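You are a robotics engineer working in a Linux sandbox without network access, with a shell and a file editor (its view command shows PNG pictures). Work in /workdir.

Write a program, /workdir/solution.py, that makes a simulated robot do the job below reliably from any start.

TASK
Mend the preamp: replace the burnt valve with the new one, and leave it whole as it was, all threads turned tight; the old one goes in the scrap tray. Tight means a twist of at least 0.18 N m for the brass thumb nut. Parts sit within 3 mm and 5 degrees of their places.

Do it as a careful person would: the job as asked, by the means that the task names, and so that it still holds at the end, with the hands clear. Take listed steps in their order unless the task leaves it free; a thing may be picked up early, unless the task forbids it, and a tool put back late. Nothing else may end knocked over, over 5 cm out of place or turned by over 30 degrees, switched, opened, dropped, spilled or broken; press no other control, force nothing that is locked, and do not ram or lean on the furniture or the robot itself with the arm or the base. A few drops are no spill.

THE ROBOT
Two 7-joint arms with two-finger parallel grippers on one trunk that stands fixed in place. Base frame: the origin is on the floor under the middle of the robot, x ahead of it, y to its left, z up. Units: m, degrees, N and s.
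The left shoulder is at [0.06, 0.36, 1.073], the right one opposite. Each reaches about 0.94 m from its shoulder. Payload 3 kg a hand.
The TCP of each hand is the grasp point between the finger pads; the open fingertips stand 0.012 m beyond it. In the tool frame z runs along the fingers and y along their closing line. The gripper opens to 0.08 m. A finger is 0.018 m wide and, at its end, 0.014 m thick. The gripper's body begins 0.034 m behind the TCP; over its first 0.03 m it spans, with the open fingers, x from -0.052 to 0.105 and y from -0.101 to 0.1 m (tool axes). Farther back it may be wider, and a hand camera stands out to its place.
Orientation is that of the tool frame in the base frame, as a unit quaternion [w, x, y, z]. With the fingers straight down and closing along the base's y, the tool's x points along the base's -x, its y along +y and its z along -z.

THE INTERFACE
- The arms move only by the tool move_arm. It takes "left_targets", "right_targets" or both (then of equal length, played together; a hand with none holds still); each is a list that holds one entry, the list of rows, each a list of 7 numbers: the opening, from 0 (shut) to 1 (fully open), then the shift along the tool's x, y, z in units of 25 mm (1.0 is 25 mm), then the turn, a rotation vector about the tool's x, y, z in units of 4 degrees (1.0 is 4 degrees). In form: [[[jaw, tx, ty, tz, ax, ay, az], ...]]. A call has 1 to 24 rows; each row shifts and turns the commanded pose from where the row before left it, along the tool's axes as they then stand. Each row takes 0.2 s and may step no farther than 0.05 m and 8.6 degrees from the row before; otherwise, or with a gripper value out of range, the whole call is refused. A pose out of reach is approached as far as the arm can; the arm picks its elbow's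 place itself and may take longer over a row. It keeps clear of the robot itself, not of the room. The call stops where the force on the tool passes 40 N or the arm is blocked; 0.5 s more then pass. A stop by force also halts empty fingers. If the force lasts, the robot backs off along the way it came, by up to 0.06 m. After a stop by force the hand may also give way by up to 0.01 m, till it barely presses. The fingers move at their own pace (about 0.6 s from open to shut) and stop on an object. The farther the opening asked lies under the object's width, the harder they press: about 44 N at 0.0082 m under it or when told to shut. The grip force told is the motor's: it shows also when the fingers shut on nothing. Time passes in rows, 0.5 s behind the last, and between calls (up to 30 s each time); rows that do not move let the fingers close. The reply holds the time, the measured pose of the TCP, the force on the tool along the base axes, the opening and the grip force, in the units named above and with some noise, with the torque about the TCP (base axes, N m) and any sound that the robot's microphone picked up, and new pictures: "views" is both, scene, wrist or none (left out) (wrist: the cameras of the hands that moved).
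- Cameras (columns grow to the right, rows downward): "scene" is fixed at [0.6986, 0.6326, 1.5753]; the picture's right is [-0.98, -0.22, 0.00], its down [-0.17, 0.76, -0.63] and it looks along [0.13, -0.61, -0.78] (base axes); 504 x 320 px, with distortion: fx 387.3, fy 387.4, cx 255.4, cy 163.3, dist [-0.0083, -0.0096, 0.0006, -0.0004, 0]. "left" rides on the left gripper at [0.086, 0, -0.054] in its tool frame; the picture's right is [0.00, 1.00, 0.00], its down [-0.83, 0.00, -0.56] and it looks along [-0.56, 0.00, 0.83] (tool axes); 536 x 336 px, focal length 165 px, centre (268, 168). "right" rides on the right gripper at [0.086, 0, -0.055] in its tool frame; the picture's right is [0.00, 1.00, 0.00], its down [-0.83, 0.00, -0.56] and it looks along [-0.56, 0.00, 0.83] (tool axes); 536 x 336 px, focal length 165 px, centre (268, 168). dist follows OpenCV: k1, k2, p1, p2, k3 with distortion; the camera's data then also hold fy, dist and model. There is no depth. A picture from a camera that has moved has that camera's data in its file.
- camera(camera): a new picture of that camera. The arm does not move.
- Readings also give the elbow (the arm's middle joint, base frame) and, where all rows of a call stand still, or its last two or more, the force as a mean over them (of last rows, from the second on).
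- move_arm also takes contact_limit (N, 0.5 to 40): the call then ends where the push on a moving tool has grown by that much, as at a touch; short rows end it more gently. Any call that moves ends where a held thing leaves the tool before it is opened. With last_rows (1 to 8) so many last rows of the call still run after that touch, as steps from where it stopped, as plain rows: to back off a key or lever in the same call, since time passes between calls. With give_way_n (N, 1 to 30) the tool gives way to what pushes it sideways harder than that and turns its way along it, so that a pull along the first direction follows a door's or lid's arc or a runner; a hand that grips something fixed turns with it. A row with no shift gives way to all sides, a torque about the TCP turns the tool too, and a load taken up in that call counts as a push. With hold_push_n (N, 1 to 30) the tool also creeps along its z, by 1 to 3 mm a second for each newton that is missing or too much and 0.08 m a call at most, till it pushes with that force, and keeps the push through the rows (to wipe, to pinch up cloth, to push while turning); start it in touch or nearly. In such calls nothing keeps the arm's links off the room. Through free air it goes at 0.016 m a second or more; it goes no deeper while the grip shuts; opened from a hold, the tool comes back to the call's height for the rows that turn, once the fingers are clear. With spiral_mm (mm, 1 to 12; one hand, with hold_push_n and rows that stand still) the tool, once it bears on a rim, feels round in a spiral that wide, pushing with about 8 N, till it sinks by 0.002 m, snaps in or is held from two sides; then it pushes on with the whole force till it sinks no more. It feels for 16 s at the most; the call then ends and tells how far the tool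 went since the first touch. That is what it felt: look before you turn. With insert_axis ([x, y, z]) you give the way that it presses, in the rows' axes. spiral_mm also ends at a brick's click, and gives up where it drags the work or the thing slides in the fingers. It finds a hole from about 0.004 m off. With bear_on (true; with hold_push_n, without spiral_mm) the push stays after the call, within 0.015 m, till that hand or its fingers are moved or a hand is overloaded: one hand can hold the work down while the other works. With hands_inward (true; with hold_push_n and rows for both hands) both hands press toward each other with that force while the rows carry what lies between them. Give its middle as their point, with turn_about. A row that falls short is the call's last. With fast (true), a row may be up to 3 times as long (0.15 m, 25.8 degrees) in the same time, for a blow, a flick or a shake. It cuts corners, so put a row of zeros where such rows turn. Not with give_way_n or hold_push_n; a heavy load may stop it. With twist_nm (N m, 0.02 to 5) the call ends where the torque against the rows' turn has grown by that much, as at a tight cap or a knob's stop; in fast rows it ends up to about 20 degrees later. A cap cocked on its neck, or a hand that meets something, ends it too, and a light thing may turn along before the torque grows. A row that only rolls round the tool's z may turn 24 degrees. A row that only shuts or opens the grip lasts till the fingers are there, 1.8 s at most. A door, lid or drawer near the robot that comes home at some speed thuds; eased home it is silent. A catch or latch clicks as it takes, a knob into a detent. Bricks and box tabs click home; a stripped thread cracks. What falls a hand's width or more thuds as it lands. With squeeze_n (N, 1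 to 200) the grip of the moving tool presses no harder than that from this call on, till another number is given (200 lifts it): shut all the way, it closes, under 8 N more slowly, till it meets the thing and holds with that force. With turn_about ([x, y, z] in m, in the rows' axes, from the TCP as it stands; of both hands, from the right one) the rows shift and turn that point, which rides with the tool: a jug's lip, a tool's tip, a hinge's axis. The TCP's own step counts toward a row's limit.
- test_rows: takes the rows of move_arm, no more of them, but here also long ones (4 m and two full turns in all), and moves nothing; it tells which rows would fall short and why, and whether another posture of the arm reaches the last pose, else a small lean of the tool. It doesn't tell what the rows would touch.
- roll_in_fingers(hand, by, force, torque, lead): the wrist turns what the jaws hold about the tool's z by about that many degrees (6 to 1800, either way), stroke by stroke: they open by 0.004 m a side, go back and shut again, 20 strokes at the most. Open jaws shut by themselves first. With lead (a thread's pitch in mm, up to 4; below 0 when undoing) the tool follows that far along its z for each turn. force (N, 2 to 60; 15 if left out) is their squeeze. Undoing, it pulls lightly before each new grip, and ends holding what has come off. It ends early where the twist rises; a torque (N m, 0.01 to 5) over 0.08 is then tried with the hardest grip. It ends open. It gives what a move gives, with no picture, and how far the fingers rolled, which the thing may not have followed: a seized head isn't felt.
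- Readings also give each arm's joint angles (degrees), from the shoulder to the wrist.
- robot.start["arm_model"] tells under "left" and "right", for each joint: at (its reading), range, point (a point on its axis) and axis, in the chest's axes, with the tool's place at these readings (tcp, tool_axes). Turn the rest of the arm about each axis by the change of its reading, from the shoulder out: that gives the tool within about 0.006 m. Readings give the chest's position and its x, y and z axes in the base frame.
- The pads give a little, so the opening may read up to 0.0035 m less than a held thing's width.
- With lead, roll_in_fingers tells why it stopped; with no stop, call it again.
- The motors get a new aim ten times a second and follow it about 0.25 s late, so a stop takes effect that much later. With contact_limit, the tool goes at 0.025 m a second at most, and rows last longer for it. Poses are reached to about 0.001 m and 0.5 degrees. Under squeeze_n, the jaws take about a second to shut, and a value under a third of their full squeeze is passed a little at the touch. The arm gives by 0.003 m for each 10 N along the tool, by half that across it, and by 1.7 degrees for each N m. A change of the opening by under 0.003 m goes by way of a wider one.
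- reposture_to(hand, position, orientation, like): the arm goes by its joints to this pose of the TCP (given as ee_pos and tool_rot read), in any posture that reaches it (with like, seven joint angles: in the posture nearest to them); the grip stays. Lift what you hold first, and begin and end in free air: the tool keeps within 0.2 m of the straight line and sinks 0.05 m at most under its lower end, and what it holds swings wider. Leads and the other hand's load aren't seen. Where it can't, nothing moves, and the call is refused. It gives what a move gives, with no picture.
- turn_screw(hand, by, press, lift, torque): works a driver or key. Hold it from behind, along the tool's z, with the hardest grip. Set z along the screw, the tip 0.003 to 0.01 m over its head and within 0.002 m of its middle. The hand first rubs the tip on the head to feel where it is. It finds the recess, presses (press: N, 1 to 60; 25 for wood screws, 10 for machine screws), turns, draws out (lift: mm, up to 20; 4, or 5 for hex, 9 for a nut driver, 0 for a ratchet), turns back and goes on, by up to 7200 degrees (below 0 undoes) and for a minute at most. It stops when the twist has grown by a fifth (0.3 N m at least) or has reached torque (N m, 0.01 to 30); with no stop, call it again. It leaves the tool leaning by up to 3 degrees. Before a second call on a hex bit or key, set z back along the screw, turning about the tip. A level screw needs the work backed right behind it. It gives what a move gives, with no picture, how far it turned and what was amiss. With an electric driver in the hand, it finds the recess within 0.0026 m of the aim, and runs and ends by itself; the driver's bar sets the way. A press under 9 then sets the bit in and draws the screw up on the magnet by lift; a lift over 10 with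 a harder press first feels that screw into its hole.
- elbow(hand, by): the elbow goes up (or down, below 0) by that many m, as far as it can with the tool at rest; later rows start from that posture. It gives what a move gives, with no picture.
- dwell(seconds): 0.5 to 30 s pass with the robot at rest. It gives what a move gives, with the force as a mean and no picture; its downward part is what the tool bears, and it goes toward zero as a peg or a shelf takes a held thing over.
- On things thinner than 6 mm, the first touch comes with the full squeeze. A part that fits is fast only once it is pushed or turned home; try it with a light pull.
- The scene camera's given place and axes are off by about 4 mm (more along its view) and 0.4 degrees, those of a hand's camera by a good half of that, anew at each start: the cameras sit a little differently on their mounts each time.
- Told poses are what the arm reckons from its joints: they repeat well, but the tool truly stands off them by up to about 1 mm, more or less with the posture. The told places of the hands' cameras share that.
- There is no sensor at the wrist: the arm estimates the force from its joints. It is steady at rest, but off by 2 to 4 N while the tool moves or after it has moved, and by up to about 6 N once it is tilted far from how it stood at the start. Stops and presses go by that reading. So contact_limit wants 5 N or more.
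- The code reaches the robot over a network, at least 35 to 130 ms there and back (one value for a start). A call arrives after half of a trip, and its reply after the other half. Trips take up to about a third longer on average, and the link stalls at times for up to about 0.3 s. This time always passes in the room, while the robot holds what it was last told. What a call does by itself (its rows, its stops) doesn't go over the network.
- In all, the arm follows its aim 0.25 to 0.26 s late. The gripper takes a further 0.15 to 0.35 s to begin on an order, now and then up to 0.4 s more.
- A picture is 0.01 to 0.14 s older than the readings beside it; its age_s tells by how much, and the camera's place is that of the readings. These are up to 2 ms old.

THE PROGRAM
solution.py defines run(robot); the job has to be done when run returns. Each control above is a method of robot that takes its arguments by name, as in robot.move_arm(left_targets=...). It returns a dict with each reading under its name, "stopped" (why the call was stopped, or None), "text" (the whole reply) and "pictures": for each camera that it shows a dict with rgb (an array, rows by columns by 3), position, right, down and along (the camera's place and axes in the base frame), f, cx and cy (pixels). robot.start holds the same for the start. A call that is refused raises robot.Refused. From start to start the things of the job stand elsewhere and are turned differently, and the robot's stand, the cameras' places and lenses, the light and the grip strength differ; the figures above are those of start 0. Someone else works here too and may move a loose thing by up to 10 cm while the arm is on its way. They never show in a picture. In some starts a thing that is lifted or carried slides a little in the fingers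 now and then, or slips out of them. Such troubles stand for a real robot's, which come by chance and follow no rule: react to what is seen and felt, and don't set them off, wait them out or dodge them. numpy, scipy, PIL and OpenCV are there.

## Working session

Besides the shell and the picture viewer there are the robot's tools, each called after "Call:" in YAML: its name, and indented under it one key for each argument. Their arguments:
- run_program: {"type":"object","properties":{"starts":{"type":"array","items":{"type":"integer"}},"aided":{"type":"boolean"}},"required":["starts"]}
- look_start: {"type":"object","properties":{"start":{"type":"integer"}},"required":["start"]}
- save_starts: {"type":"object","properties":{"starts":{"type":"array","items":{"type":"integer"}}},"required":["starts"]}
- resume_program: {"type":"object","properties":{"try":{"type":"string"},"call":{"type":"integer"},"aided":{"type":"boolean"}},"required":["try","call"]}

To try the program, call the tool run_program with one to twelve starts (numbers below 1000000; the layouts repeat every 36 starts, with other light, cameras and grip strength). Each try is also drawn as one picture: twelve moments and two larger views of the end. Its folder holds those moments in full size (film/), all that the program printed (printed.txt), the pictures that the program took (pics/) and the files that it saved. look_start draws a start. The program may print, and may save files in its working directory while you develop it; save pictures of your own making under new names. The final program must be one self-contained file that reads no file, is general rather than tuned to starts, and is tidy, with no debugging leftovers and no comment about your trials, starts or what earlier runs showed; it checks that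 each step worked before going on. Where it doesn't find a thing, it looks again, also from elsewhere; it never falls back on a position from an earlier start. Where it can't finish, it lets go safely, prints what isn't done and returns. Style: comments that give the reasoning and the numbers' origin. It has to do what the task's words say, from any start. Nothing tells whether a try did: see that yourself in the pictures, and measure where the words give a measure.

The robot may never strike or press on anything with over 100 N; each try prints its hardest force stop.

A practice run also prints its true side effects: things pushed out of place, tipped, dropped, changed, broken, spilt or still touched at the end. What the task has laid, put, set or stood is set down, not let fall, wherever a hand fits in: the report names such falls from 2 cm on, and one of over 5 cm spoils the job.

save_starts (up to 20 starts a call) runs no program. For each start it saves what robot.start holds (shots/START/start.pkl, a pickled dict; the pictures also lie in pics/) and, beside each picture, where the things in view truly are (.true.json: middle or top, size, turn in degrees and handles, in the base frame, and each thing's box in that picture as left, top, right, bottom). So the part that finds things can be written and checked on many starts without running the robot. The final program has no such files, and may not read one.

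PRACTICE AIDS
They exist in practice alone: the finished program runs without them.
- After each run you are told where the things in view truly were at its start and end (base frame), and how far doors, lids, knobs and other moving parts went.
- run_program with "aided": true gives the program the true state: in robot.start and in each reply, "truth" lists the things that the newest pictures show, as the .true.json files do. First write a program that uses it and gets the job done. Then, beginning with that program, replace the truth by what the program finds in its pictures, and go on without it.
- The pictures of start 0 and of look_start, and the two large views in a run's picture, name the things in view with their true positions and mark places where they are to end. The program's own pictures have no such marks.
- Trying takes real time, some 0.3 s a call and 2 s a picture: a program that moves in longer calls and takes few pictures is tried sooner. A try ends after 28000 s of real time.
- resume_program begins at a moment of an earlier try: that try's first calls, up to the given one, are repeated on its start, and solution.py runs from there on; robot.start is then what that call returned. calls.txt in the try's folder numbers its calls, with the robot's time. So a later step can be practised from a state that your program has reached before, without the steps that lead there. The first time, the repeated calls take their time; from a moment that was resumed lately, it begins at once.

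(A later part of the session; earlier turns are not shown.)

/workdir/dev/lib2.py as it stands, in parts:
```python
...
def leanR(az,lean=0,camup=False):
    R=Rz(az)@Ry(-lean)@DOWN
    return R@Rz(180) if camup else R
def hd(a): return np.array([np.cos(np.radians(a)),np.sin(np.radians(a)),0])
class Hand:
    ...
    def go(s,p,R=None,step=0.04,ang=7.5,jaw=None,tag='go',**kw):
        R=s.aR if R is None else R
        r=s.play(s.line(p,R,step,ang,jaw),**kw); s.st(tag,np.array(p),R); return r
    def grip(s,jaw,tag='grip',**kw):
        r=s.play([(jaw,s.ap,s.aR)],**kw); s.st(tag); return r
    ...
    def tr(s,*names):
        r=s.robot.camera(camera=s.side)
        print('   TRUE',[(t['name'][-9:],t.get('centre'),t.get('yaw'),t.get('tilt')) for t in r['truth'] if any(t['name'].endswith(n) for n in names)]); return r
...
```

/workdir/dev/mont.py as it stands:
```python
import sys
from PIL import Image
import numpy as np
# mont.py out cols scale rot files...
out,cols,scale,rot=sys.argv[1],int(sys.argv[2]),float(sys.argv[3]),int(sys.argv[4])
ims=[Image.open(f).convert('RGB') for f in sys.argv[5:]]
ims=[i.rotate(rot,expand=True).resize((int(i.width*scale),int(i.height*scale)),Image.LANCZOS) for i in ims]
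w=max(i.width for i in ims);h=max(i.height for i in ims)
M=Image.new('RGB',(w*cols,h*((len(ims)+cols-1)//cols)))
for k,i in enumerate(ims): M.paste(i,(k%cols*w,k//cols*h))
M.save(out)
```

View /workdir/m0.png

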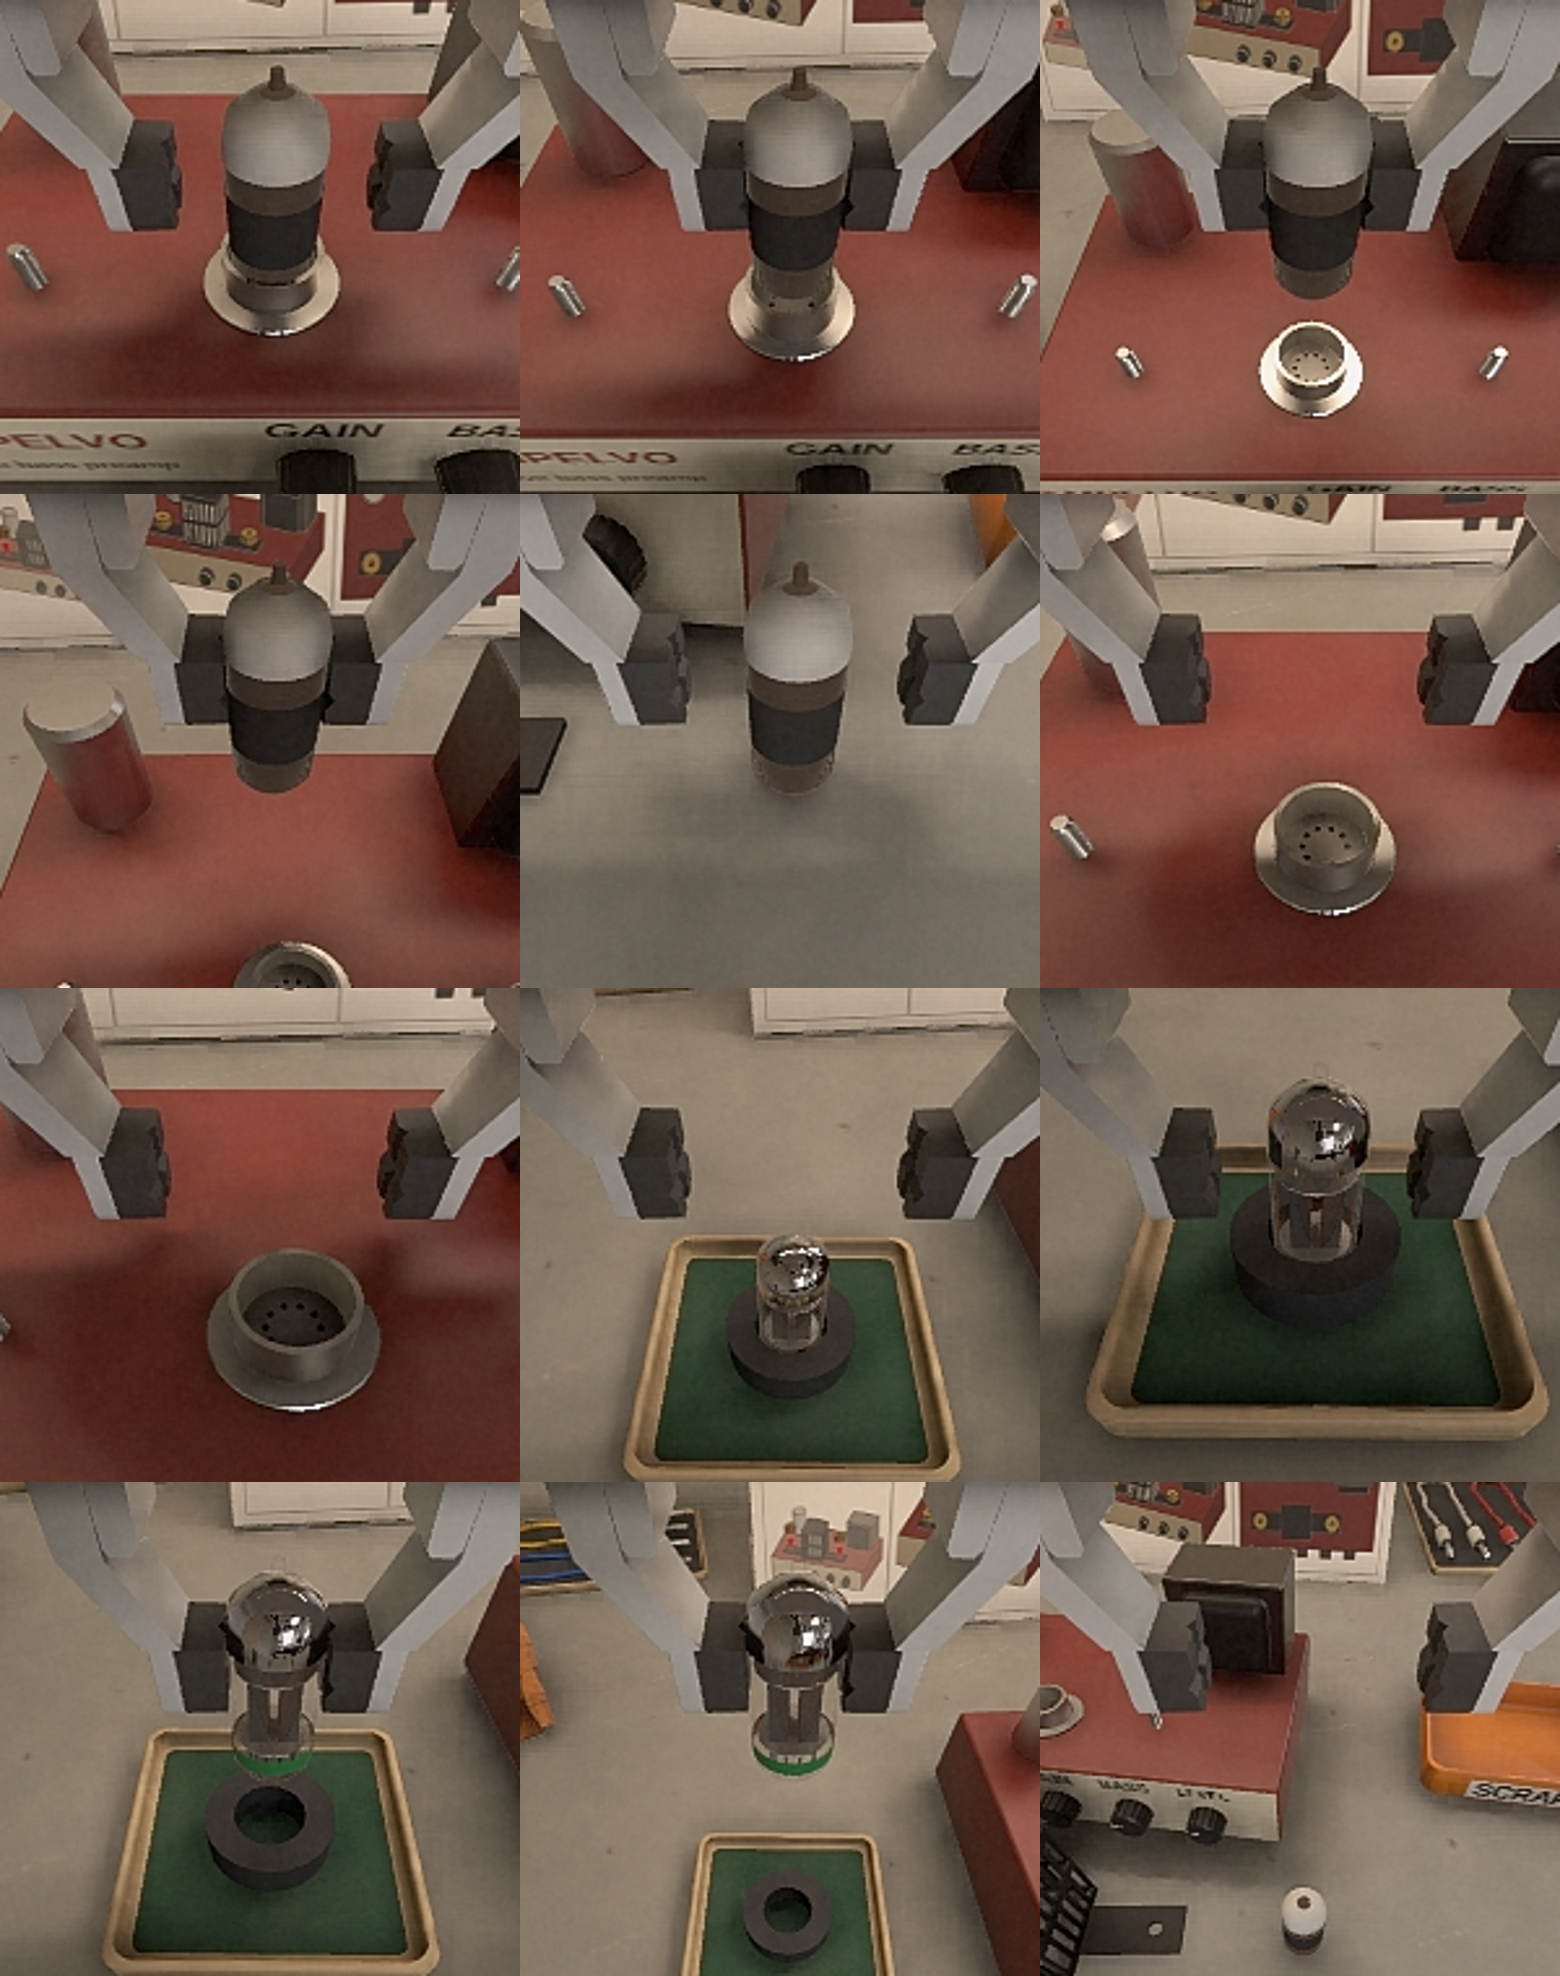

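```bash
cd /workdir; cat > dev/e10.py <<'EOF'
def probe(H,c,z0,z1,offs,R):
    for o in offs:
        p=c+np.array([o[0],o[1],0])/1000
        H.go(p+z0*UP,R,tag=''); H.go(p+z1*UP,step=0.002,contact_limit=5,tag=str(o)); q=H.p.copy(); H.go([H.ap[0],H.ap[1],z0],step=0.005,tag='')
def run(robot):
    H=Hand(robot,'left'); H.jaw=0
    c=np.array([0.7785,0.132,0]); R0=leanR(-7)
    H.grip(0,squeeze_n=22)
    H.go(c+0.88*UP,R0); H.go(c+0.835*UP); H.tr('valve')
    probe(H,c,0.833,0.819,[(0,5),(0,3),(0,2),(0,1),(0,-1),(0,-2),(0,-3),(0,-4),(2,0),(3,0),(-2,0),(-3,0)],R0); H.tr('valve')
    H.go(c+0.833*UP); 
    for z in np.arange(0.827,0.807,-0.002): H.go(c+z*UP); H.tr('new valve')
    H.grip(0.04); H.go(c+0.9*UP); H.tr('new valve','preamp')
    s=np.array([0.72,0.47,0]); H.go(s+0.9*UP,leanR(0),jaw=0.06); H.go(s+0.762*UP); H.grip(0); H.go(s+0.91*UP); H.go(c+0.91*UP,R0); H.go(c+0.875*UP); H.tr('can'); H.go(c+0.84*UP,step=0.004,contact_limit=5);  H.tr('can')
    probe(H,c,0.838,0.825,[(0,3),(0,2),(0,1),(0,-1),(0,-2),(0,-3),(2,0),(3,0),(-2,0),(-3,0)],R0); H.tr('can')
    H.go(c+0.838*UP); 
    for z in np.arange(0.832,0.813,-0.002): H.go(c+z*UP); H.tr('can')
    H.grip(0.06); H.go(c+0.92*UP); H.tr('new valve','preamp','can')
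EOF
cat dev/lib2.py dev/e10.py > solution.py
```

```text
(no output)
```

Call:
resume_program:
  try: "011_start0"
  call: 230
  aided: true

```text
start 0: the program ran to its end; ended at 592 s after 129 calls; force stops 0; side effects: none; picture: runs/012_start0/film.png
truly, at the start (base frame, m): preamp middle [0.81, 0.107, 0.777], turned -98.0 degrees; valve cage middle [0.78, 0.131, 0.811], turned -98.0 degrees; new valve middle [0.815, 0.333, 0.75], turned -100.0 degrees; valve shield can middle [0.78, 0.131, 0.807], turned -98.0 degrees; brass thumb nut middle [0.789, 0.197, 0.787], turned -98.0 degrees; brass thumb nut middle [0.77, 0.066, 0.787], turned -98.0 degrees; scrap tray top [0.801, -0.172, 0.724], turned -99.0 degrees; spare valve tray middle [0.815, 0.333, 0.729], turned -100.0 degrees; preamp gain knob middle [0.73, 0.126, 0.747], turned to 47.0 degrees (shut 0.0, open 300.0)
truly, at the end (base frame, m): preamp middle [0.809, 0.108, 0.777], turned -97.0 degrees; valve cage middle [0.663, 0.129, 0.755], turned -89.0 degrees; new valve middle [0.778, 0.132, 0.803], turned -98.0 degrees; valve shield can middle [0.778, 0.132, 0.807], turned -96.0 degrees; brass thumb nut middle [0.662, 0.27, 0.728], turned -95.0 degrees; brass thumb nut middle [0.659, 0.399, 0.728], turned -67.0 degrees; burnt valve middle [0.659, -0.02, 0.745], turned -90.0 degrees; scrap tray top [0.801, -0.172, 0.724], turned -99.0 degrees; preamp gain knob middle [0.728, 0.126, 0.747], turned to 47.0 degrees (shut 0.0, open 300.0); preamp bass knob middle [0.722, 0.081, 0.747], turned to 65.0 degrees (shut 0.0, open 300.0); preamp level knob middle [0.716, 0.037, 0.747], turned to 83.0 degrees (shut 0.0, open 300.0); spare valve tray middle [0.815, 0.333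, 0.729], turned -100.0 degrees; scrap tray middle [0.801, -0.172, 0.734], turned -99.0 degrees; preamp leaflet middle [1.153, 0.093, 0.853], turned -95.0 degrees
truly, parts that move: preamp gain knob turns from 0 (shut) to 300 (open) degrees: 47 at the start, 47 to 47 on the way, 47 at the end; preamp bass knob turns from 0 (shut) to 300 (open) degrees: 65 at the start, 65 to 65 on the way, 65 at the end; preamp level knob turns from 0 (shut) to 300 (open) degrees: 83 at the start, 83 to 83 on the way, 83 at the end
stopped in row 7 (left hand): the force on the tool changed by as much 
   TRUE [('hield can', [0.776, 0.131, 0.826], -96.0, 1)]
go t 578.4 [0.7785 0.1321 0.8378] e [ 0.   0.1 -0.2] [0. 0. 0.] F [-1.5 -1.2 -0.2] T [-0.12 -0.25  0.02] gap 0.0328 21.5  
go t 579.4 [0.778  0.132  0.8321] e [-0.5  0.   0.1] [0. 0. 0.] F [-0.6 -0.6  1.1] T [-0.22 -0.07  0.04] gap 0.0328 21.9  
   TRUE [('hield can', [0.778, 0.132, 0.82], -96.0, 1)]
go t 580.3 [0.7779 0.1321 0.8298] e [-0.6  0.1 -0.2] [0. 0. 0.] F [-0.9 -0.3  1.7] T [-0.29 -0.19  0.01] gap 0.0328 21.6  
   TRUE [('hield can', [0.778, 0.132, 0.817], -96.0, 1)]
go t 581.3 [0.7782 0.1322 0.8277] e [-0.3  0.2 -0.3] [0. 0. 0.] F [-1.  -0.5  1.9] T [-0.21 -0.21  0.02] gap 0.0328 22.2  
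   TRUE [('hield can', [0.778, 0.132, 0.815], -96.0, 1)]
go t 582.3 [0.7782 0.1321 0.8258] e [-0.3  0.1 -0.2] [0. 0. 0.] F [-1.3 -1.   1.5] T [-0.17 -0.26  0.02] gap 0.0328 21.7  
   TRUE [('hield can', [0.778, 0.132, 0.813], -96.0, 1)]
go t 583.3 [0.7778 0.132  0.8238] e [-0.7  0.  -0.2] [0. 0. 0.] F [-1.2 -0.8  1. ] T [-0.19 -0.21  0.09] gap 0.0328 21.9  
   TRUE [('hield can', [0.778, 0.132, 0.811], -96.0, 1)]
go t 584.2 [0.7778 0.1321 0.8215] e [-0.7  0.1 -0.5] [0. 0. 0.] F [-0.9 -0.7  1.5] T [-0.22 -0.19  0.06] gap 0.0328 21.9  
   TRUE [('hield can', [0.778, 0.132, 0.809], -96.0, 1)]
go t 585.4 [0.7777 0.1321 0.8194] e [-0.8  0.1 -0.6] [-0.1 -0.2  0. ] F [-2.6  1.   0.7] T [-0.39 -0.31  0.02] gap 0.0328 22.1  {'heard': 'snap'}
   TRUE [('hield can', [0.778, 0.132, 0.807], -96.0, 0)]
go t 586.4 [0.7777 0.1321 0.8194] e [-0.8  0.1  1.4] [-0.1 -0.1  0. ] F [-8.2  1.4  5.8] T [-0.35 -0.29  0.02] gap 0.0328 22.1  
   TRUE [('hield can', [0.778, 0.132, 0.807], -96.0, 0)]
go t 587.4 [0.7777 0.1321 0.8194] e [-0.8  0.1  3.4] [-0.1 -0.1  0. ] F [-9.6  1.8  8.5] T [-0.33 -0.33  0.02] gap 0.0328 21.9  
   TRUE [('hield can', [0.778, 0.132, 0.807], -96.0, 0)]
go t 588.4 [0.7778 0.1321 0.8193] e [-0.7  0.1  5.3] [-0.1 -0.2  0. ] F [-9.8  2.3 11.1] T [-0.3  -0.12  0.03] gap 0.0328 22.1  
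   TRUE [('hield can', [0.778, 0.132, 0.807], -96.0, 0)]
grip t 590.1 [0.7778 0.1321 0.8193] e [-0.7  0.1  5.3] [-0.1 -0.2 -0.1] F [-1.8 -0.3  1. ] T [-0.23 -0.23  0.04] gap 0.0598 0.2  
go t 591.4 [0.7777 0.1328 0.9189] e [-0.8  0.8 -1.1] [-0.1 -0.2 -0.1] F [-1.4 -0.3 -0.6] T [-0.11 -0.22 -0.06] gap 0.0598 0.0  
   TRUE [('preamp', [0.809, 0.108, 0.777], -97.0, 0), ('new valve', [0.778, 0.132, 0.803], -98.0, 2), ('hield can', [0.778, 0.132, 0.807], -96.0, 0)]
```

```bash
cd /workdir; cat runs/012_start0/printed.txt | sed -e 's/ T \[[^]]*\]//' -e 's/stopped in row.*changed by as much/STOP/' | cut -c1-190 | head -c 7500; tail -3 runs/012_start0/calls.txt
```

```text
grip t 459.5 [0.8137 0.3334 0.8814] e [ 0.3  0.1 -0.2] [0. 0. 0.] F [ 0.1 -0.4 -1.2] gap 0.0211 21.1  
go t 461.3 [0.7788 0.1323 0.8794] e [ 0.3  0.3 -0.6] [ 0.2  0.1 -0.1] F [-0.4 -0.9 -1. ] gap 0.0211 20.9  
go t 462.4 [0.7787 0.1317 0.8348] e [ 0.2 -0.3 -0.2] [ 0.1 -0.  -0.2] F [-0.3 -0.2  0.2] gap 0.0211 21.3  
   TRUE [('new valve', [0.78, 0.131, 0.825], -98.0, 0), ('rnt valve', [0.659, -0.02, 0.745], -90.0, 0)]
(0, 5) t 465.5 [0.7792 0.1368 0.8247] e [ 0.7 -0.2  5.7] [ 0.1  0.1 -0.2] F [-1.2 -0.8  0.7] gap 0.0211 21.1 STOP 
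(0, 3) t 469.6 [0.7773 0.133  0.8213] e [-1.2 -2.   2.3] [-0.1  0.2  0.3] F [-2.8 -2.5 -0.1] gap 0.0211 21.5 STOP 
(0, 2) t 473.7 [0.7787 0.1359 0.8245] e [0.2 1.9 5.5] [ 0.2 -0.5 -0.2] F [-0.4  0.2  1.3] gap 0.0211 20.9 STOP 
(0, 1) t 477.9 [0.7782 0.1327 0.8212] e [-0.3 -0.3  2.2] [ 0.1  0.1 -0.2] F [-0.1  0.4  1.4] gap 0.0211 21.4 STOP 
(0, -1) t 482.0 [0.7792 0.1324 0.8222] e [0.7 1.4 3.2] [-0.2  0.   0.3] F [-1.2  1.3  0.3] gap 0.0211 20.9 STOP 
(0, -2) t 486.1 [0.7789 0.1291 0.8246] e [ 0.4 -0.9  5.6] [-0.1  0.   0. ] F [-1.3  0.  -0.2] gap 0.0211 21.4 STOP 
(0, -3) t 490.0 [0.7787 0.1288 0.8246] e [ 0.2 -0.2  5.6] [-0.1  0.   0. ] F [-0.3 -1.1  1.3] gap 0.0211 21.1 STOP 
(0, -4) t 493.7 [0.7784 0.1282 0.8247] e [-0.1  0.2  5.7] [-0.1  0.   0. ] F [ 0.1 -0.6  0.5] gap 0.0211 21.2 STOP 
(2, 0) t 497.7 [0.7796 0.1318 0.8224] e [-0.9 -0.2  3.4] [0.5 0.2 0. ] F [-0.7  0.2  0.5] gap 0.0211 21.4 STOP 
(3, 0) t 501.9 [0.7808 0.1319 0.8231] e [-0.7 -0.1  4.1] [-0.1  0.4  0. ] F [-3.2  0.6  0.4] gap 0.0211 20.9 STOP 
(-2, 0) t 505.7 [0.7783 0.1322 0.8206] e [1.8 0.2 1.6] [-0.  -0.6  0. ] F [ 2.6 -1.4  2. ] gap 0.0211 21.0  
(-3, 0) t 510.2 [0.7777 0.132  0.8214] e [2.2 0.  2.4] [-0.1 -0.9  0. ] F [2.3 0.2 1.6] gap 0.0211 21.1 STOP 
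   TRUE [('new valve', [0.777, 0.132, 0.822], -98.0, 6), ('rnt valve', [0.659, -0.02, 0.745], -90.0, 0)]
go t 512.4 [0.7771 0.1321 0.8324] e [-1.4  0.1 -0.6] [0.  0.2 0. ] F [-0.4 -0.1 -0.7] gap 0.0211 21.0  
go t 513.3 [0.7775 0.1322 0.8265] e [-1.   0.2 -0.5] [0.  0.1 0. ] F [ 0.3 -0.1  0. ] gap 0.0211 21.1  
   TRUE [('new valve', [0.778, 0.132, 0.816], -98.0, 6)]
go t 514.2 [0.7774 0.1322 0.8249] e [-1.1  0.2 -0.1] [0.  0.2 0. ] F [-0.2 -0.2  0. ] gap 0.0211 20.8  
   TRUE [('new valve', [0.778, 0.132, 0.814], -98.0, 6)]
go t 515.2 [0.7774 0.1324 0.8227] e [-1.1  0.4 -0.3] [0.  0.2 0. ] F [-0.3  0.2 -0.3] gap 0.0211 21.0  
   TRUE [('new valve', [0.778, 0.132, 0.812], -98.0, 6)]
go t 516.1 [0.7779 0.1323 0.8215] e [-0.6  0.3  0.5] [0.  0.1 0. ] F [ 0.7 -0.2  0.7] gap 0.0211 21.1  
   TRUE [('new valve', [0.778, 0.132, 0.811], -98.0, 6)]
go t 517.1 [0.7785 0.1322 0.8204] e [0.  0.2 1.4] [0. 0. 0.] F [ 1.7 -1.   2. ] gap 0.0211 21.2  
   TRUE [('new valve', [0.779, 0.132, 0.81], -98.0, 4)]
go t 518.1 [0.7788 0.1323 0.8196] e [0.3 0.3 2.6] [-0.  -0.1  0.1] F [1.9 0.1 3.9] gap 0.0211 21.1  
   TRUE [('new valve', [0.779, 0.132, 0.809], -98.0, 4)]
go t 519.1 [0.7785 0.1324 0.8186] e [0.  0.4 3.6] [-0.  -0.1  0. ] F [1.  0.1 6.3] gap 0.0211 20.8  
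   TRUE [('new valve', [0.779, 0.132, 0.808], -98.0, 4)]
go t 520.1 [0.7786 0.1322 0.8175] e [0.1 0.2 4.5] [-0.  -0.1  0. ] F [-0.2  0.8  8.6] gap 0.0211 21.1  
   TRUE [('new valve', [0.779, 0.132, 0.807], -98.0, 4)]
go t 521.0 [0.7785 0.1324 0.8152] e [0.  0.4 4.2] [0. 0. 0.] F [-0.1  0.4  7.2] gap 0.0211 21.5  
   TRUE [('new valve', [0.779, 0.132, 0.805], -98.0, 4)]
go t 522.0 [0.7784 0.1322 0.8138] e [-0.1  0.2  4.8] [-0.  -0.1  0.1] F [-0.7  0.1  8.2] gap 0.0211 20.8  {'heard': 'snap'}
   TRUE [('new valve', [0.779, 0.132, 0.803], -98.0, 4)]
grip t 523.8 [0.7783 0.1323 0.8137] e [-0.2  0.3  4.7] [-0.  -0.1  0.1] F [-0.  -0.8  0.1] gap 0.0401 0.0  
go t 525.0 [0.7785 0.1327 0.8995] e [ 0.   0.7 -0.5] [-0.1  0.5  0.1] F [ 0.4  0.6 -0.7] gap 0.0401 0.1  
   TRUE [('preamp', [0.809, 0.108, 0.777], -97.0, 0), ('new valve', [0.779, 0.132, 0.803], -98.0, 4)]
go t 527.7 [0.7203 0.4709 0.8993] e [ 0.3  0.9 -0.7] [-0.3  0.1 -0.3] F [0.5 0.2 0.1] gap 0.0601 0.0  
go t 529.1 [0.7199 0.4703 0.7625] e [-0.1  0.3  0.5] [-0.2  0.1 -0.3] F [-0.2  0.   0.3] gap 0.0601 0.1  
grip t 531.3 [0.7195 0.4699 0.7611] e [-0.5 -0.1 -0.9] [-0.2  0.2 -0.3] F [ 0.1  0.2 -0.3] gap 0.0328 21.9  
go t 532.8 [0.7198 0.4709 0.9093] e [-0.2  0.9 -0.7] [-0.2  0.3 -0.3] F [-0.4 -1.1 -1.4] gap 0.0328 21.9  
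go t 535.2 [0.7781 0.1313 0.9094] e [-0.4 -0.7 -0.6] [ 0.   0.1 -0.1] F [-0.9  0.9 -0.8] gap 0.0328 21.4  
go t 536.2 [0.7782 0.1324 0.874 ] e [-0.3  0.4 -1. ] [-0.2  0.2 -0.1] F [-0.4  0.  -0.9] gap 0.0328 21.7  
   TRUE [('hield can', [0.778, 0.132, 0.862], -96.0, 0)]
go t 538.8 [0.7775 0.1317 0.8395] e [-1.  -0.3 -0.5] [-0.2  0.1 -0.1] F [-0.6 -1.2  0.7] gap 0.0328 21.8  
   TRUE [('hield can', [0.778, 0.131, 0.827], -96.0, 0)]
(0, 3) t 541.7 [0.7779 0.135  0.8304] e [-0.6  0.   5.4] [-0.2  0.1  0. ] F [-0.3 -1.   1. ] gap 0.0328 22.0 STOP 
(0, 2) t 545.3 [0.7791 0.1339 0.8305] e [ 0.6 -0.1  5.5] [0.4 0.2 0. ] F [-0.9  0.3  0.2] gap 0.0328 22.6 STOP 
(0, 1) t 549.2 [0.778  0.1331 0.825 ] e [-0.5  0.1  0. ] [-0.2  0.1 -0.1] F [-1.1 -0.3 -0.1] gap 0.0328 21.5  
(0, -1) t 553.1 [0.7779 0.1314 0.8305] e [-0.6  0.4  5.5] [-0.2  0.1 -0.1] F [-0.8 -0.9  2.3] gap 0.0328 21.6 STOP 
(0, -2) t 556.9 [0.7789 0.1299 0.8302] e [ 0.4 -0.1  5.2] [-0.  -0.3  0. ] F [-0.1  0.1 -0.2] gap 0.0328 21.6 STOP 
(0, -3) t 560.9 [0.7782 0.129  0.8303] e [-0.3  0.   5.3] [-0.2  0.2  0. ] F [-0.5 -1.  -0.8] gap 0.0328 22.1 STOP 
(2, 0) t 564.6 [0.7801 0.1319 0.8302] e [-0.4 -0.1  5.2] [ 0.2 -0.   0. ] F [-0.4  0.2  0.6] gap 0.0328 21.8 STOP 
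(3, 0) t 568.5 [0.7817 0.132  0.8304] e [0.2 0.  5.4] [ 0.2 -0.   0. ] F [0.2 0.4 0.4] gap 0.0328 21.9 STOP 
(-2, 0) t 572.4 [0.7766 0.1321 0.8305] e [0.1 0.1 5.5] [-0.2 -0.2  0. ] F [-0.6  0.1 -0.6] gap 0.0328 21.8 STOP 
(-3, 0) t 576.2 [0.7757 0.1318 0.8307] e [ 0.2 -0.2  5.7] [0.1 0.5 0. ] F [-0.7 -0.9  0.8] gap 0.0328 21.9 STOP 
   TRUE [('hield can', [0.776, 0.131, 0.826], -96.0, 1)]
go t 578.4 [0.7785 0.1321 0.8378] e [ 0.   0.1 -0.2] [0. 0. 0.] F [-1.5 -1.2 -0.2] gap 0.0328 21.5  
go t 579.4 [0.778  0.132  0.8321] e [-0.5  0.   0.1] [0. 0. 0.] F [-0.6 -0.6  1.1] gap 0.0328 21.9  
   TRUE [('hield can', [0.778, 0.132, 0.82], -96.0, 1)]
go t 580.3 [0.7779 0.1321 0.8298] e [-0.6  0.1 -0.2] [0. 0. 0.] F [-0.9 -0.3  1.7] gap 0.0328 21.6  
   TRUE [('hield can', [0.778, 0.132, 0.817], -96.0, 1)]
go t 581.3 [0.7782 0.1322 0.8277] e [-0.3  0.2 -0.3] [0. 0. 0.] F [-1.  -0.5  1.9] gap 0.0328 22.2  
   TRUE [('hield can', [0.778, 0.132, 0.815], -96.0, 1)]
go t 582.3 [0.7782 0.1321 0.8258] e [-0.3  0.1 -0.2] [0. 0. 0.] F [-1.3 -1.   1.5] gap 0.0328 21.7  
   TRUE [('hield can', [0.778, 0.132, 0.813], -96.0, 1)]
go t 583.3 [0.7778 0.132  0.8238] e [-0.7  0.  -0.2] [0. 0. 0.] F [-1.2 -0.8  1. ] gap 0.0328 21.9  
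   TRUE [('hield can', [0.778, 0.132, 0.811], -96.0, 1)]
go t 584.2 [0.7778 0.1321 0.8215] e [-0.7  0.1 -0.5] [0. 0. 0.] F [-0.9 -0.7  1.5] gap 0.0328 21.9  
   TRUE [('hield can', [0.778, 0.132, 0.809], -96.0, 1)]
go t 585.4 [0.7777 0.1321 0.8194] e [-0.8  0.1 -0.6] [-0.1 -0.2  0. ] F [-2.6  1.   0.7] gap 0.0328 22.1  {'heard': 'snap'}
   TRUE [('hield can', [0.778, 0.132, 0.807], -96.0, 0)]
go t 586.4 [0.7777 0.1321 0.8194] e [-0.8  0.1  1.4] [-0.1 -0.1  0. ] F [-8.2  1.4  5.8] gap 0.0328 22.1  
   TRUE [('hield can', [0.778, 0.132, 0.807], -96.0, 0)]
go t 587.4 [0.7777 0.1321 0.8194] e [-0.8  0.1  3.4] [-0.1 -0.1  0. ] F [-9.6  1.8  8.5] gap 0.0328 21.9  
   TRUE [('hield can', [0.357 590.1 s move_arm
358 591.4 s move_arm
359 591.5 s camera
```

```bash
cd /workdir; cat > dev/e11.py <<'EOF'
def probe(H,c,z0,z1,offs,R):
    for o in offs:
        p=c+np.array([o[0],o[1],0])/1000
        H.go(p+z0*UP,R,tag=''); H.go(p+z1*UP,step=0.002,contact_limit=5,tag=str(o)); q=H.p.copy(); H.go([H.ap[0],H.ap[1],z0],step=0.005,tag='')
def run(robot):
    H=Hand(robot,'left')
    c=np.array([0.7783,0.1323,0]); R0=leanR(-7.3)
    s=np.array([0.663,0.129,0]); H.go(s+0.92*UP,leanR(1),jaw=0.08); H.go(s+0.774*UP); H.grip(0,squeeze_n=200); H.go(s+0.92*UP); H.go(c+0.92*UP,R0); H.go(c+0.85*UP); H.tr('cage')
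    probe(H,c,0.844,0.832,[(0,3),(0,2),(0,1),(0,-1),(0,-2),(0,-3),(1,0),(2,0),(3,0),(-1,0),(-2,0),(-3,0)],R0); H.tr('cage')
    H.go(c+0.844*UP); H.go(c+0.825*UP,step=0.002,contact_limit=5); H.grip(0.08); H.go(c+0.92*UP); H.tr('cage','preamp')
    s=np.array([0.662,0.27,0]); H.go(s+0.9*UP,leanR(0),jaw=0.04); H.go(s+0.738*UP); H.grip(0); H.grip(0.04); H.go(s+0.738*UP,leanR(-90)); H.grip(0); H.go(s+0.86*UP); H.tr('nut')
    n=c-0.066*hd(-97.3); R1=leanR(-97.3+30)
    H.go(n+0.86*UP,R1); H.go(n+0.82*UP); H.tr('nut')
    probe(H,n,0.816,0.800,[(0,5),(0,3),(0,2),(0,1),(0,-1),(0,-2),(0,-3),(1,0),(2,0),(3,0),(-1,0),(-2,0),(-3,0),(0,0)],R1); H.tr('nut')
EOF
cat dev/lib2.py dev/e11.py > solution.py; cat > dev/pp.sh <<'EOF'
#!/bin/bash
cat /workdir/runs/$1/printed.txt | sed -e 's/stopped in row.*changed by as much/STOP/' | if [ -z "$2" ]; then sed -e 's/ T \[[^]]*\]//'; else cat; fi | cut -c1-200
EOF
chmod +x dev/pp.sh
```

```text
(no output)
```

Call:
resume_program:
  try: "012_start0"
  call: 358
  aided: true

```text
start 0: the program ran to its end; ended at 717 s after 103 calls; force stops 0; side effects: cage nut is still touched; picture: runs/013_start0/film.png
truly, at the start (base frame, m): preamp middle [0.81, 0.107, 0.777], turned -98.0 degrees; valve cage middle [0.78, 0.131, 0.811], turned -98.0 degrees; new valve middle [0.815, 0.333, 0.75], turned -100.0 degrees; valve shield can middle [0.78, 0.131, 0.807], turned -98.0 degrees; brass thumb nut middle [0.789, 0.197, 0.787], turned -98.0 degrees; brass thumb nut middle [0.77, 0.066, 0.787], turned -98.0 degrees; scrap tray top [0.801, -0.172, 0.724], turned -99.0 degrees; spare valve tray middle [0.815, 0.333, 0.729], turned -100.0 degrees; preamp gain knob middle [0.73, 0.126, 0.747], turned to 47.0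 degrees (shut 0.0, open 300.0)
truly, at the end (base frame, m): preamp middle [0.808, 0.108, 0.777], turned -97.0 degrees; valve cage middle [0.777, 0.132, 0.811], turned -97.0 degrees; valve shield can middle [0.776, 0.132, 0.807], turned -95.0 degrees; brass thumb nut middle [0.787, 0.197, 0.806], turned -75.0 degrees; brass thumb nut middle [0.659, 0.399, 0.728], turned -67.0 degrees; burnt valve middle [0.659, -0.02, 0.745], turned -90.0 degrees; scrap tray top [0.801, -0.172, 0.724], turned -99.0 degrees; preamp gain knob middle [0.727, 0.125, 0.747], turned to 47.0 degrees (shut 0.0, open 300.0); preamp bass knob middle [0.722, 0.081, 0.747], turned to 65.0 degrees (shut 0.0, open 300.0); spare valve tray middle [0.815, 0.333, 0.729], turned -100.0 degrees; preamp level knob middle [0.716, 0.036, 0.747], turned to 83.0 degrees (shut 0.0, open 300.0); preamp leaflet middle [1.153, 0.093, 0.853], turned -95.0 degrees; scrap tray middle [0.801, -0.172, 0.734], turned -99.0 degrees
truly, parts that move: preamp gain knob turns from 0 (shut) to 300 (open) degrees: 47 at the start, 47 to 47 on the way, 47 at the end; preamp bass knob turns from 0 (shut) to 300 (open) degrees: 65 at the start, 65 to 65 on the way, 65 at the end; preamp level knob turns from 0 (shut) to 300 (open) degrees: 83 at the start, 83 to 83 on the way, 83 at the end
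95 0.8069] e [-0.4 -0.3  6.9] [ 0.1 -0.1 -0.1] F [-0.6  0.7  0.5] T [-0.13 -0.17 -0.02] gap 0.025 43.9 stopped in row 6 (left hand): the force on the tool changed by as much 
(0, 1) t 675.6 [0.787  0.1985 0.8065] e [ 0.3 -0.3  6.5] [-0.   0.4  0.4] F [-0.7 -0.4  1.3] T [-0.1  -0.04  0.15] gap 0.025 44.1 stopped in row 6 (left hand): the force on the tool changed by as much 
(0, -1) t 679.7 [0.7862 0.1979 0.8029] e [-0.5  1.1  2.9] [-0.4 -0.3 -0.1] F [-0.3 -0.1  0.4] T [ 0.04  0.03 -0.01] gap 0.025 44.0 stopped in row 8 (left hand): the force on the tool changed by as much 
(0, -2) t 683.8 [0.7873 0.1949 0.8069] e [ 0.6 -0.9  6.9] [-0.1 -0.1 -0.1] F [0.4 0.  0.4] T [-0.04  0.1   0.06] gap 0.025 44.5 stopped in row 7 (left hand): the force on the tool changed by as much 
(0, -3) t 687.8 [0.7864 0.1946 0.8067] e [-0.3 -0.2  6.7] [-0.1 -0.1 -0.1] F [-0.1 -0.2  0.7] T [-0.17 -0.06  0.05] gap 0.025 43.3 stopped in row 7 (left hand): the force on the tool changed by as much 
(1, 0) t 691.5 [0.7879 0.198  0.8069] e [0.2 0.2 6.9] [0.4 0.  0.4] F [ 0.  -0.8 -0.1] T [-0.03 -0.13  0.12] gap 0.025 44.0 stopped in row 6 (left hand): the force on the tool changed by as much 
(2, 0) t 695.3 [0.788  0.1976 0.8069] e [-0.7 -0.2  6.9] [-0.2  0.4 -0.1] F [ 0.1 -1.2 -0.2] T [ 0.01 -0.04  0.2 ] gap 0.025 44.0 stopped in row 6 (left hand): the force on the tool changed by as much 
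(3, 0) t 699.2 [0.7905 0.1981 0.807 ] e [0.8 0.3 7. ] [-0.1 -0.1 -0.1] F [-0.2  0.2  0.4] T [-0.25  0.01  0.2 ] gap 0.025 44.4 stopped in row 7 (left hand): the force on the tool changed by as much 
(-1, 0) t 703.3 [0.7856 0.1974 0.8028] e [-0.1 -0.4  2.8] [-0.1 -0.1 -0.1] F [ 0.3 -0.8  1.2] T [-0.14  0.04  0.1 ] gap 0.0248 43.9 stopped in row 8 (left hand): the force on the tool changed by as much 
(-2, 0) t 707.6 [0.7851 0.1977 0.803 ] e [ 0.4 -0.1  3. ] [-0.1 -0.1 -0.1] F [-0.5  0.5  1.9] T [-0.4  -0.21  0.08] gap 0.0248 43.8 stopped in row 8 (left hand): the force on the tool changed by as much 
(-3, 0) t 711.8 [0.7828 0.1979 0.807 ] e [-0.9  0.1  7. ] [ 0.3 -0.   0.3] F [ 0.1 -0.3  1.1] T [-0.19 -0.08  0.2 ] gap 0.0248 43.8 stopped in row 7 (left hand): the force on the tool changed by as much 
(0, 0) t 715.7 [0.7868 0.1975 0.8069] e [ 0.1 -0.3  6.9] [ 0.3 -0.  -0.3] F [-0.2  0.   0.7] T [-0.21 -0.12  0.14] gap 0.0248 43.6 stopped in row 7 (left hand): the force on the tool changed by as much 
   TRUE [('thumb nut', [0.787, 0.197, 0.806], -75.0, 0), ('thumb nut', [0.659, 0.399, 0.728], -67.0, 0)]
```

```bash
cd /workdir; dev/pp.sh 013_start0 | head -36; tail -3 runs/013_start0/calls.txt
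```

```text
go t 592.6 [0.6626 0.1289 0.9202] e [-0.4 -0.1  0.2] [ 0.  -0.3  0.3] F [ 0.9 -1.2 -0.1] gap 0.0797 0.2  
go t 594.2 [0.6631 0.1283 0.7744] e [ 0.1 -0.7  0.4] [-0.1 -0.   0.1] F [ 0.4 -0.1 -0.3] gap 0.0797 0.0  
grip t 595.9 [0.6629 0.1285 0.7746] e [-0.1 -0.5  0.6] [-0.1 -0.   0.1] F [ 0.6 -0.2 -0.1] gap 0.0538 44.2  
go t 597.4 [0.6631 0.1286 0.9207] e [ 0.1 -0.4  0.7] [-0.1 -0.   0.1] F [-0.7  0.6 -3.3] gap 0.0538 43.8  
go t 598.9 [0.7784 0.1322 0.9207] e [ 0.1 -0.1  0.7] [-0.1 -0.1  0.1] F [-1.1  1.1 -1.1] gap 0.0538 44.5  
go t 599.9 [0.7785 0.1321 0.8505] e [ 0.2 -0.2  0.5] [-0.1 -0.1  0.1] F [-0.6  0.6 -0.8] gap 0.0538 44.0  
   TRUE [('alve cage', [0.779, 0.132, 0.831], -98.0, 0)]
(0, 3) t 602.2 [0.7792 0.1351 0.8435] e [ 0.9 -0.2 11.5] [-0.1  0.   0.1] F [-0.8 -0.4  0.2] gap 0.0538 44.0 STOP 
(0, 2) t 605.8 [0.7773 0.1336 0.8358] e [-1.  -0.7  3.8] [-0.3  0.3  0.1] F [-0.2 -1.1 -1.9] gap 0.0538 44.3 STOP 
(0, 1) t 609.3 [0.7786 0.1343 0.8439] e [ 0.3  1.  11.9] [ 0.1 -0.2  0.1] F [ 0.3 -0.3  0.5] gap 0.0538 44.2 STOP 
(0, -1) t 612.4 [0.7777 0.1305 0.8416] e [-0.6 -0.8  9.6] [ 0.7  0.1 -0. ] F [-0.4  1.5 -2.6] gap 0.0538 43.7 STOP 
(0, -2) t 615.2 [0.7792 0.1301 0.8436] e [ 0.9 -0.2 11.6] [-0.1 -0.1 -0. ] F [ 1.1  0.9 -0.1] gap 0.0538 44.0 STOP 
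(0, -3) t 618.2 [0.7786 0.1295 0.8436] e [ 0.3  0.2 11.6] [-0.1 -0.1 -0. ] F [ 0.1  0.9 -0.6] gap 0.0538 44.0 STOP 
(1, 0) t 621.2 [0.7793 0.1325 0.8434] e [ 0.   0.2 11.4] [-0.1 -0.1 -0. ] F [-1.3  0.2 -1. ] gap 0.0538 43.9 STOP 
(2, 0) t 624.2 [0.7799 0.1328 0.8434] e [-0.4  0.5 11.4] [-0.1  0.1 -0. ] F [-0.8  0.3  0.3] gap 0.0538 44.3 STOP 
(3, 0) t 627.1 [0.7811 0.132  0.8436] e [-0.2 -0.3 11.6] [-0.1  0.1 -0. ] F [-0.4 -0.4 -0.1] gap 0.0538 44.3 STOP 
(-1, 0) t 630.6 [0.7771 0.1324 0.8317] e [-0.2  0.1 -0.3] [-0.1  0.1 -0. ] F [ 1.   0.1 -0.2] gap 0.0538 44.3  
(-2, 0) t 634.5 [0.7767 0.1324 0.8314] e [ 0.4  0.1 -0.6] [-0.1  0.1 -0. ] F [-0.1  0.6  0.1] gap 0.0538 43.7  
(-3, 0) t 638.5 [0.7759 0.132  0.8329] e [ 0.6 -0.3  0.9] [ 0.1 -0.4  0.1] F [ 4.  -1.4  0.8] gap 0.0538 44.3  
   TRUE [('alve cage', [0.776, 0.132, 0.824], -97.0, 0)]
go t 640.8 [0.7782 0.1331 0.8433] e [-0.1  0.8 -0.7] [0.2 0.1 0.1] F [-1.6  1.3 -1.6] gap 0.0538 44.0  
go t 643.2 [0.778  0.1326 0.831 ] e [-0.3  0.3  6. ] [0.2 0.1 0.1] F [-0.9 -1.  -1.3] gap 0.0538 44.3 STOP 
grip t 644.5 [0.778  0.1326 0.8311] e [0.  0.  0.1] [0. 0. 0.] F [-0.8 -0.8 -0.4] gap 0.0798 0.1  
go t 645.7 [0.778  0.132  0.9196] e [-0.3 -0.3 -0.4] [0. 0. 0.] F [-0.7  0.2 -0.5] gap 0.0798 0.0  
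   TRUE [('preamp', [0.809, 0.108, 0.777], -97.0, 0), ('alve cage', [0.778, 0.132, 0.811], -97.0, 0)]
go t 648.2 [0.663  0.2692 0.8991] e [ 1.  -0.8 -0.9] [-0.1 -0.2  0.1] F [-0.5 -0.2 -0.6] gap 0.0398 0.0  
go t 650.6 [0.6619 0.2698 0.7373] e [-0.1 -0.2 -0.7] [-0.1 -0.2  0.1] F [-0.2 -0.1  0.5] gap 0.0398 0.0  
grip t 651.8 [0.6619 0.2698 0.7375] e [-0.1 -0.2 -0.5] [-0.1 -0.2  0.1] F [-0.5  0.3  0.4] gap 0.025 43.5  
grip t 652.8 [0.6619 0.2698 0.7375] e [-0.1 -0.2 -0.5] [-0.1 -0.2  0.1] F [-0.4  0.2  0.4] gap 0.0398 0.1  
go t 655.9 [0.6627 0.2688 0.7383] e [ 0.7 -1.2  0.3] [ 0.2 -0.3 -0.2] F [ 0.2 -0.3 -0.5] gap 0.0398 0.0  
grip t 657.1 [0.6626 0.2697 0.738 ] e [ 0.6 -0.3  0. ] [ 0.2 -0.3  0.2] F [ 0.1 -0.2 -0.7] gap 0.025 44.1  
go t 658.5 [0.6618 0.2697 0.8589] e [-0.2 -0.3 -1.1] [0.2 0.  0.2] F [-0.7  1.1 -1. ] gap 0.025 44.0  
   TRUE [('thumb nut', [0.662, 0.269, 0.849], -96.0, 0), ('thumb nut', [0.659, 0.399, 0.728], -67.0, 0)]
go t 660.1 [0.7869 0.1978 0.8606] e [0.2 0.  0.6] [ 0.  -0.2 -0. ] F [-0.2 -0.1 -1.4] gap 0.025 43.9  
go t 661.0 [0.7869 0.1977 0.8202] e [ 0.2 -0.1  0.2] [ 0.1 -0.1 -0.1] F [-1.  -0.3 -1.4] gap 0.025 43.8  
   TRUE [('thumb nut', [0.787, 0.197, 0.81], -73.0, 0), ('thumb nut', [0.659, 0.399, 0.728], -67.0, 0)]
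459 715.7 s move_arm
460 716.7 s move_arm
461 716.9 s camera
```

```bash
cd /workdir; dev/pp.sh 013_start0 | sed -n 37,41p; P=runs/013_start0/pics; ls $P | grep png | tr '\n' ' '; python3 dev/mont.py m0.png 2 1.4 180 $(ls $P/*.png | tail -6)
```

```text
(0, 5) t 664.1 [0.7871 0.2027 0.807 ] e [ 0.4 -0.1  7. ] [ 0.1 -0.1 -0.1] F [-0.3  0.   0.3] gap 0.025 44.4 STOP 
(0, 3) t 668.0 [0.7867 0.2006 0.807 ] e [ 0.  -0.2  7. ] [ 0.1 -0.1 -0.1] F [ 0.1 -1.   0.6] gap 0.025 43.8 STOP 
(0, 2) t 671.7 [0.7863 0.1995 0.8069] e [-0.4 -0.3  6.9] [ 0.1 -0.1 -0.1] F [-0.6  0.7  0.5] gap 0.025 43.9 STOP 
(0, 1) t 675.6 [0.787  0.1985 0.8065] e [ 0.3 -0.3  6.5] [-0.   0.4  0.4] F [-0.7 -0.4  1.3] gap 0.025 44.1 STOP 
(0, -1) t 679.7 [0.7862 0.1979 0.8029] e [-0.5  1.1  2.9] [-0.4 -0.3 -0.1] F [-0.3 -0.1  0.4] gap 0.025 44.0 STOP 
416_left.png 454_left.png 459_left.png 467_left.png 471_left.png 515_left.png 
```

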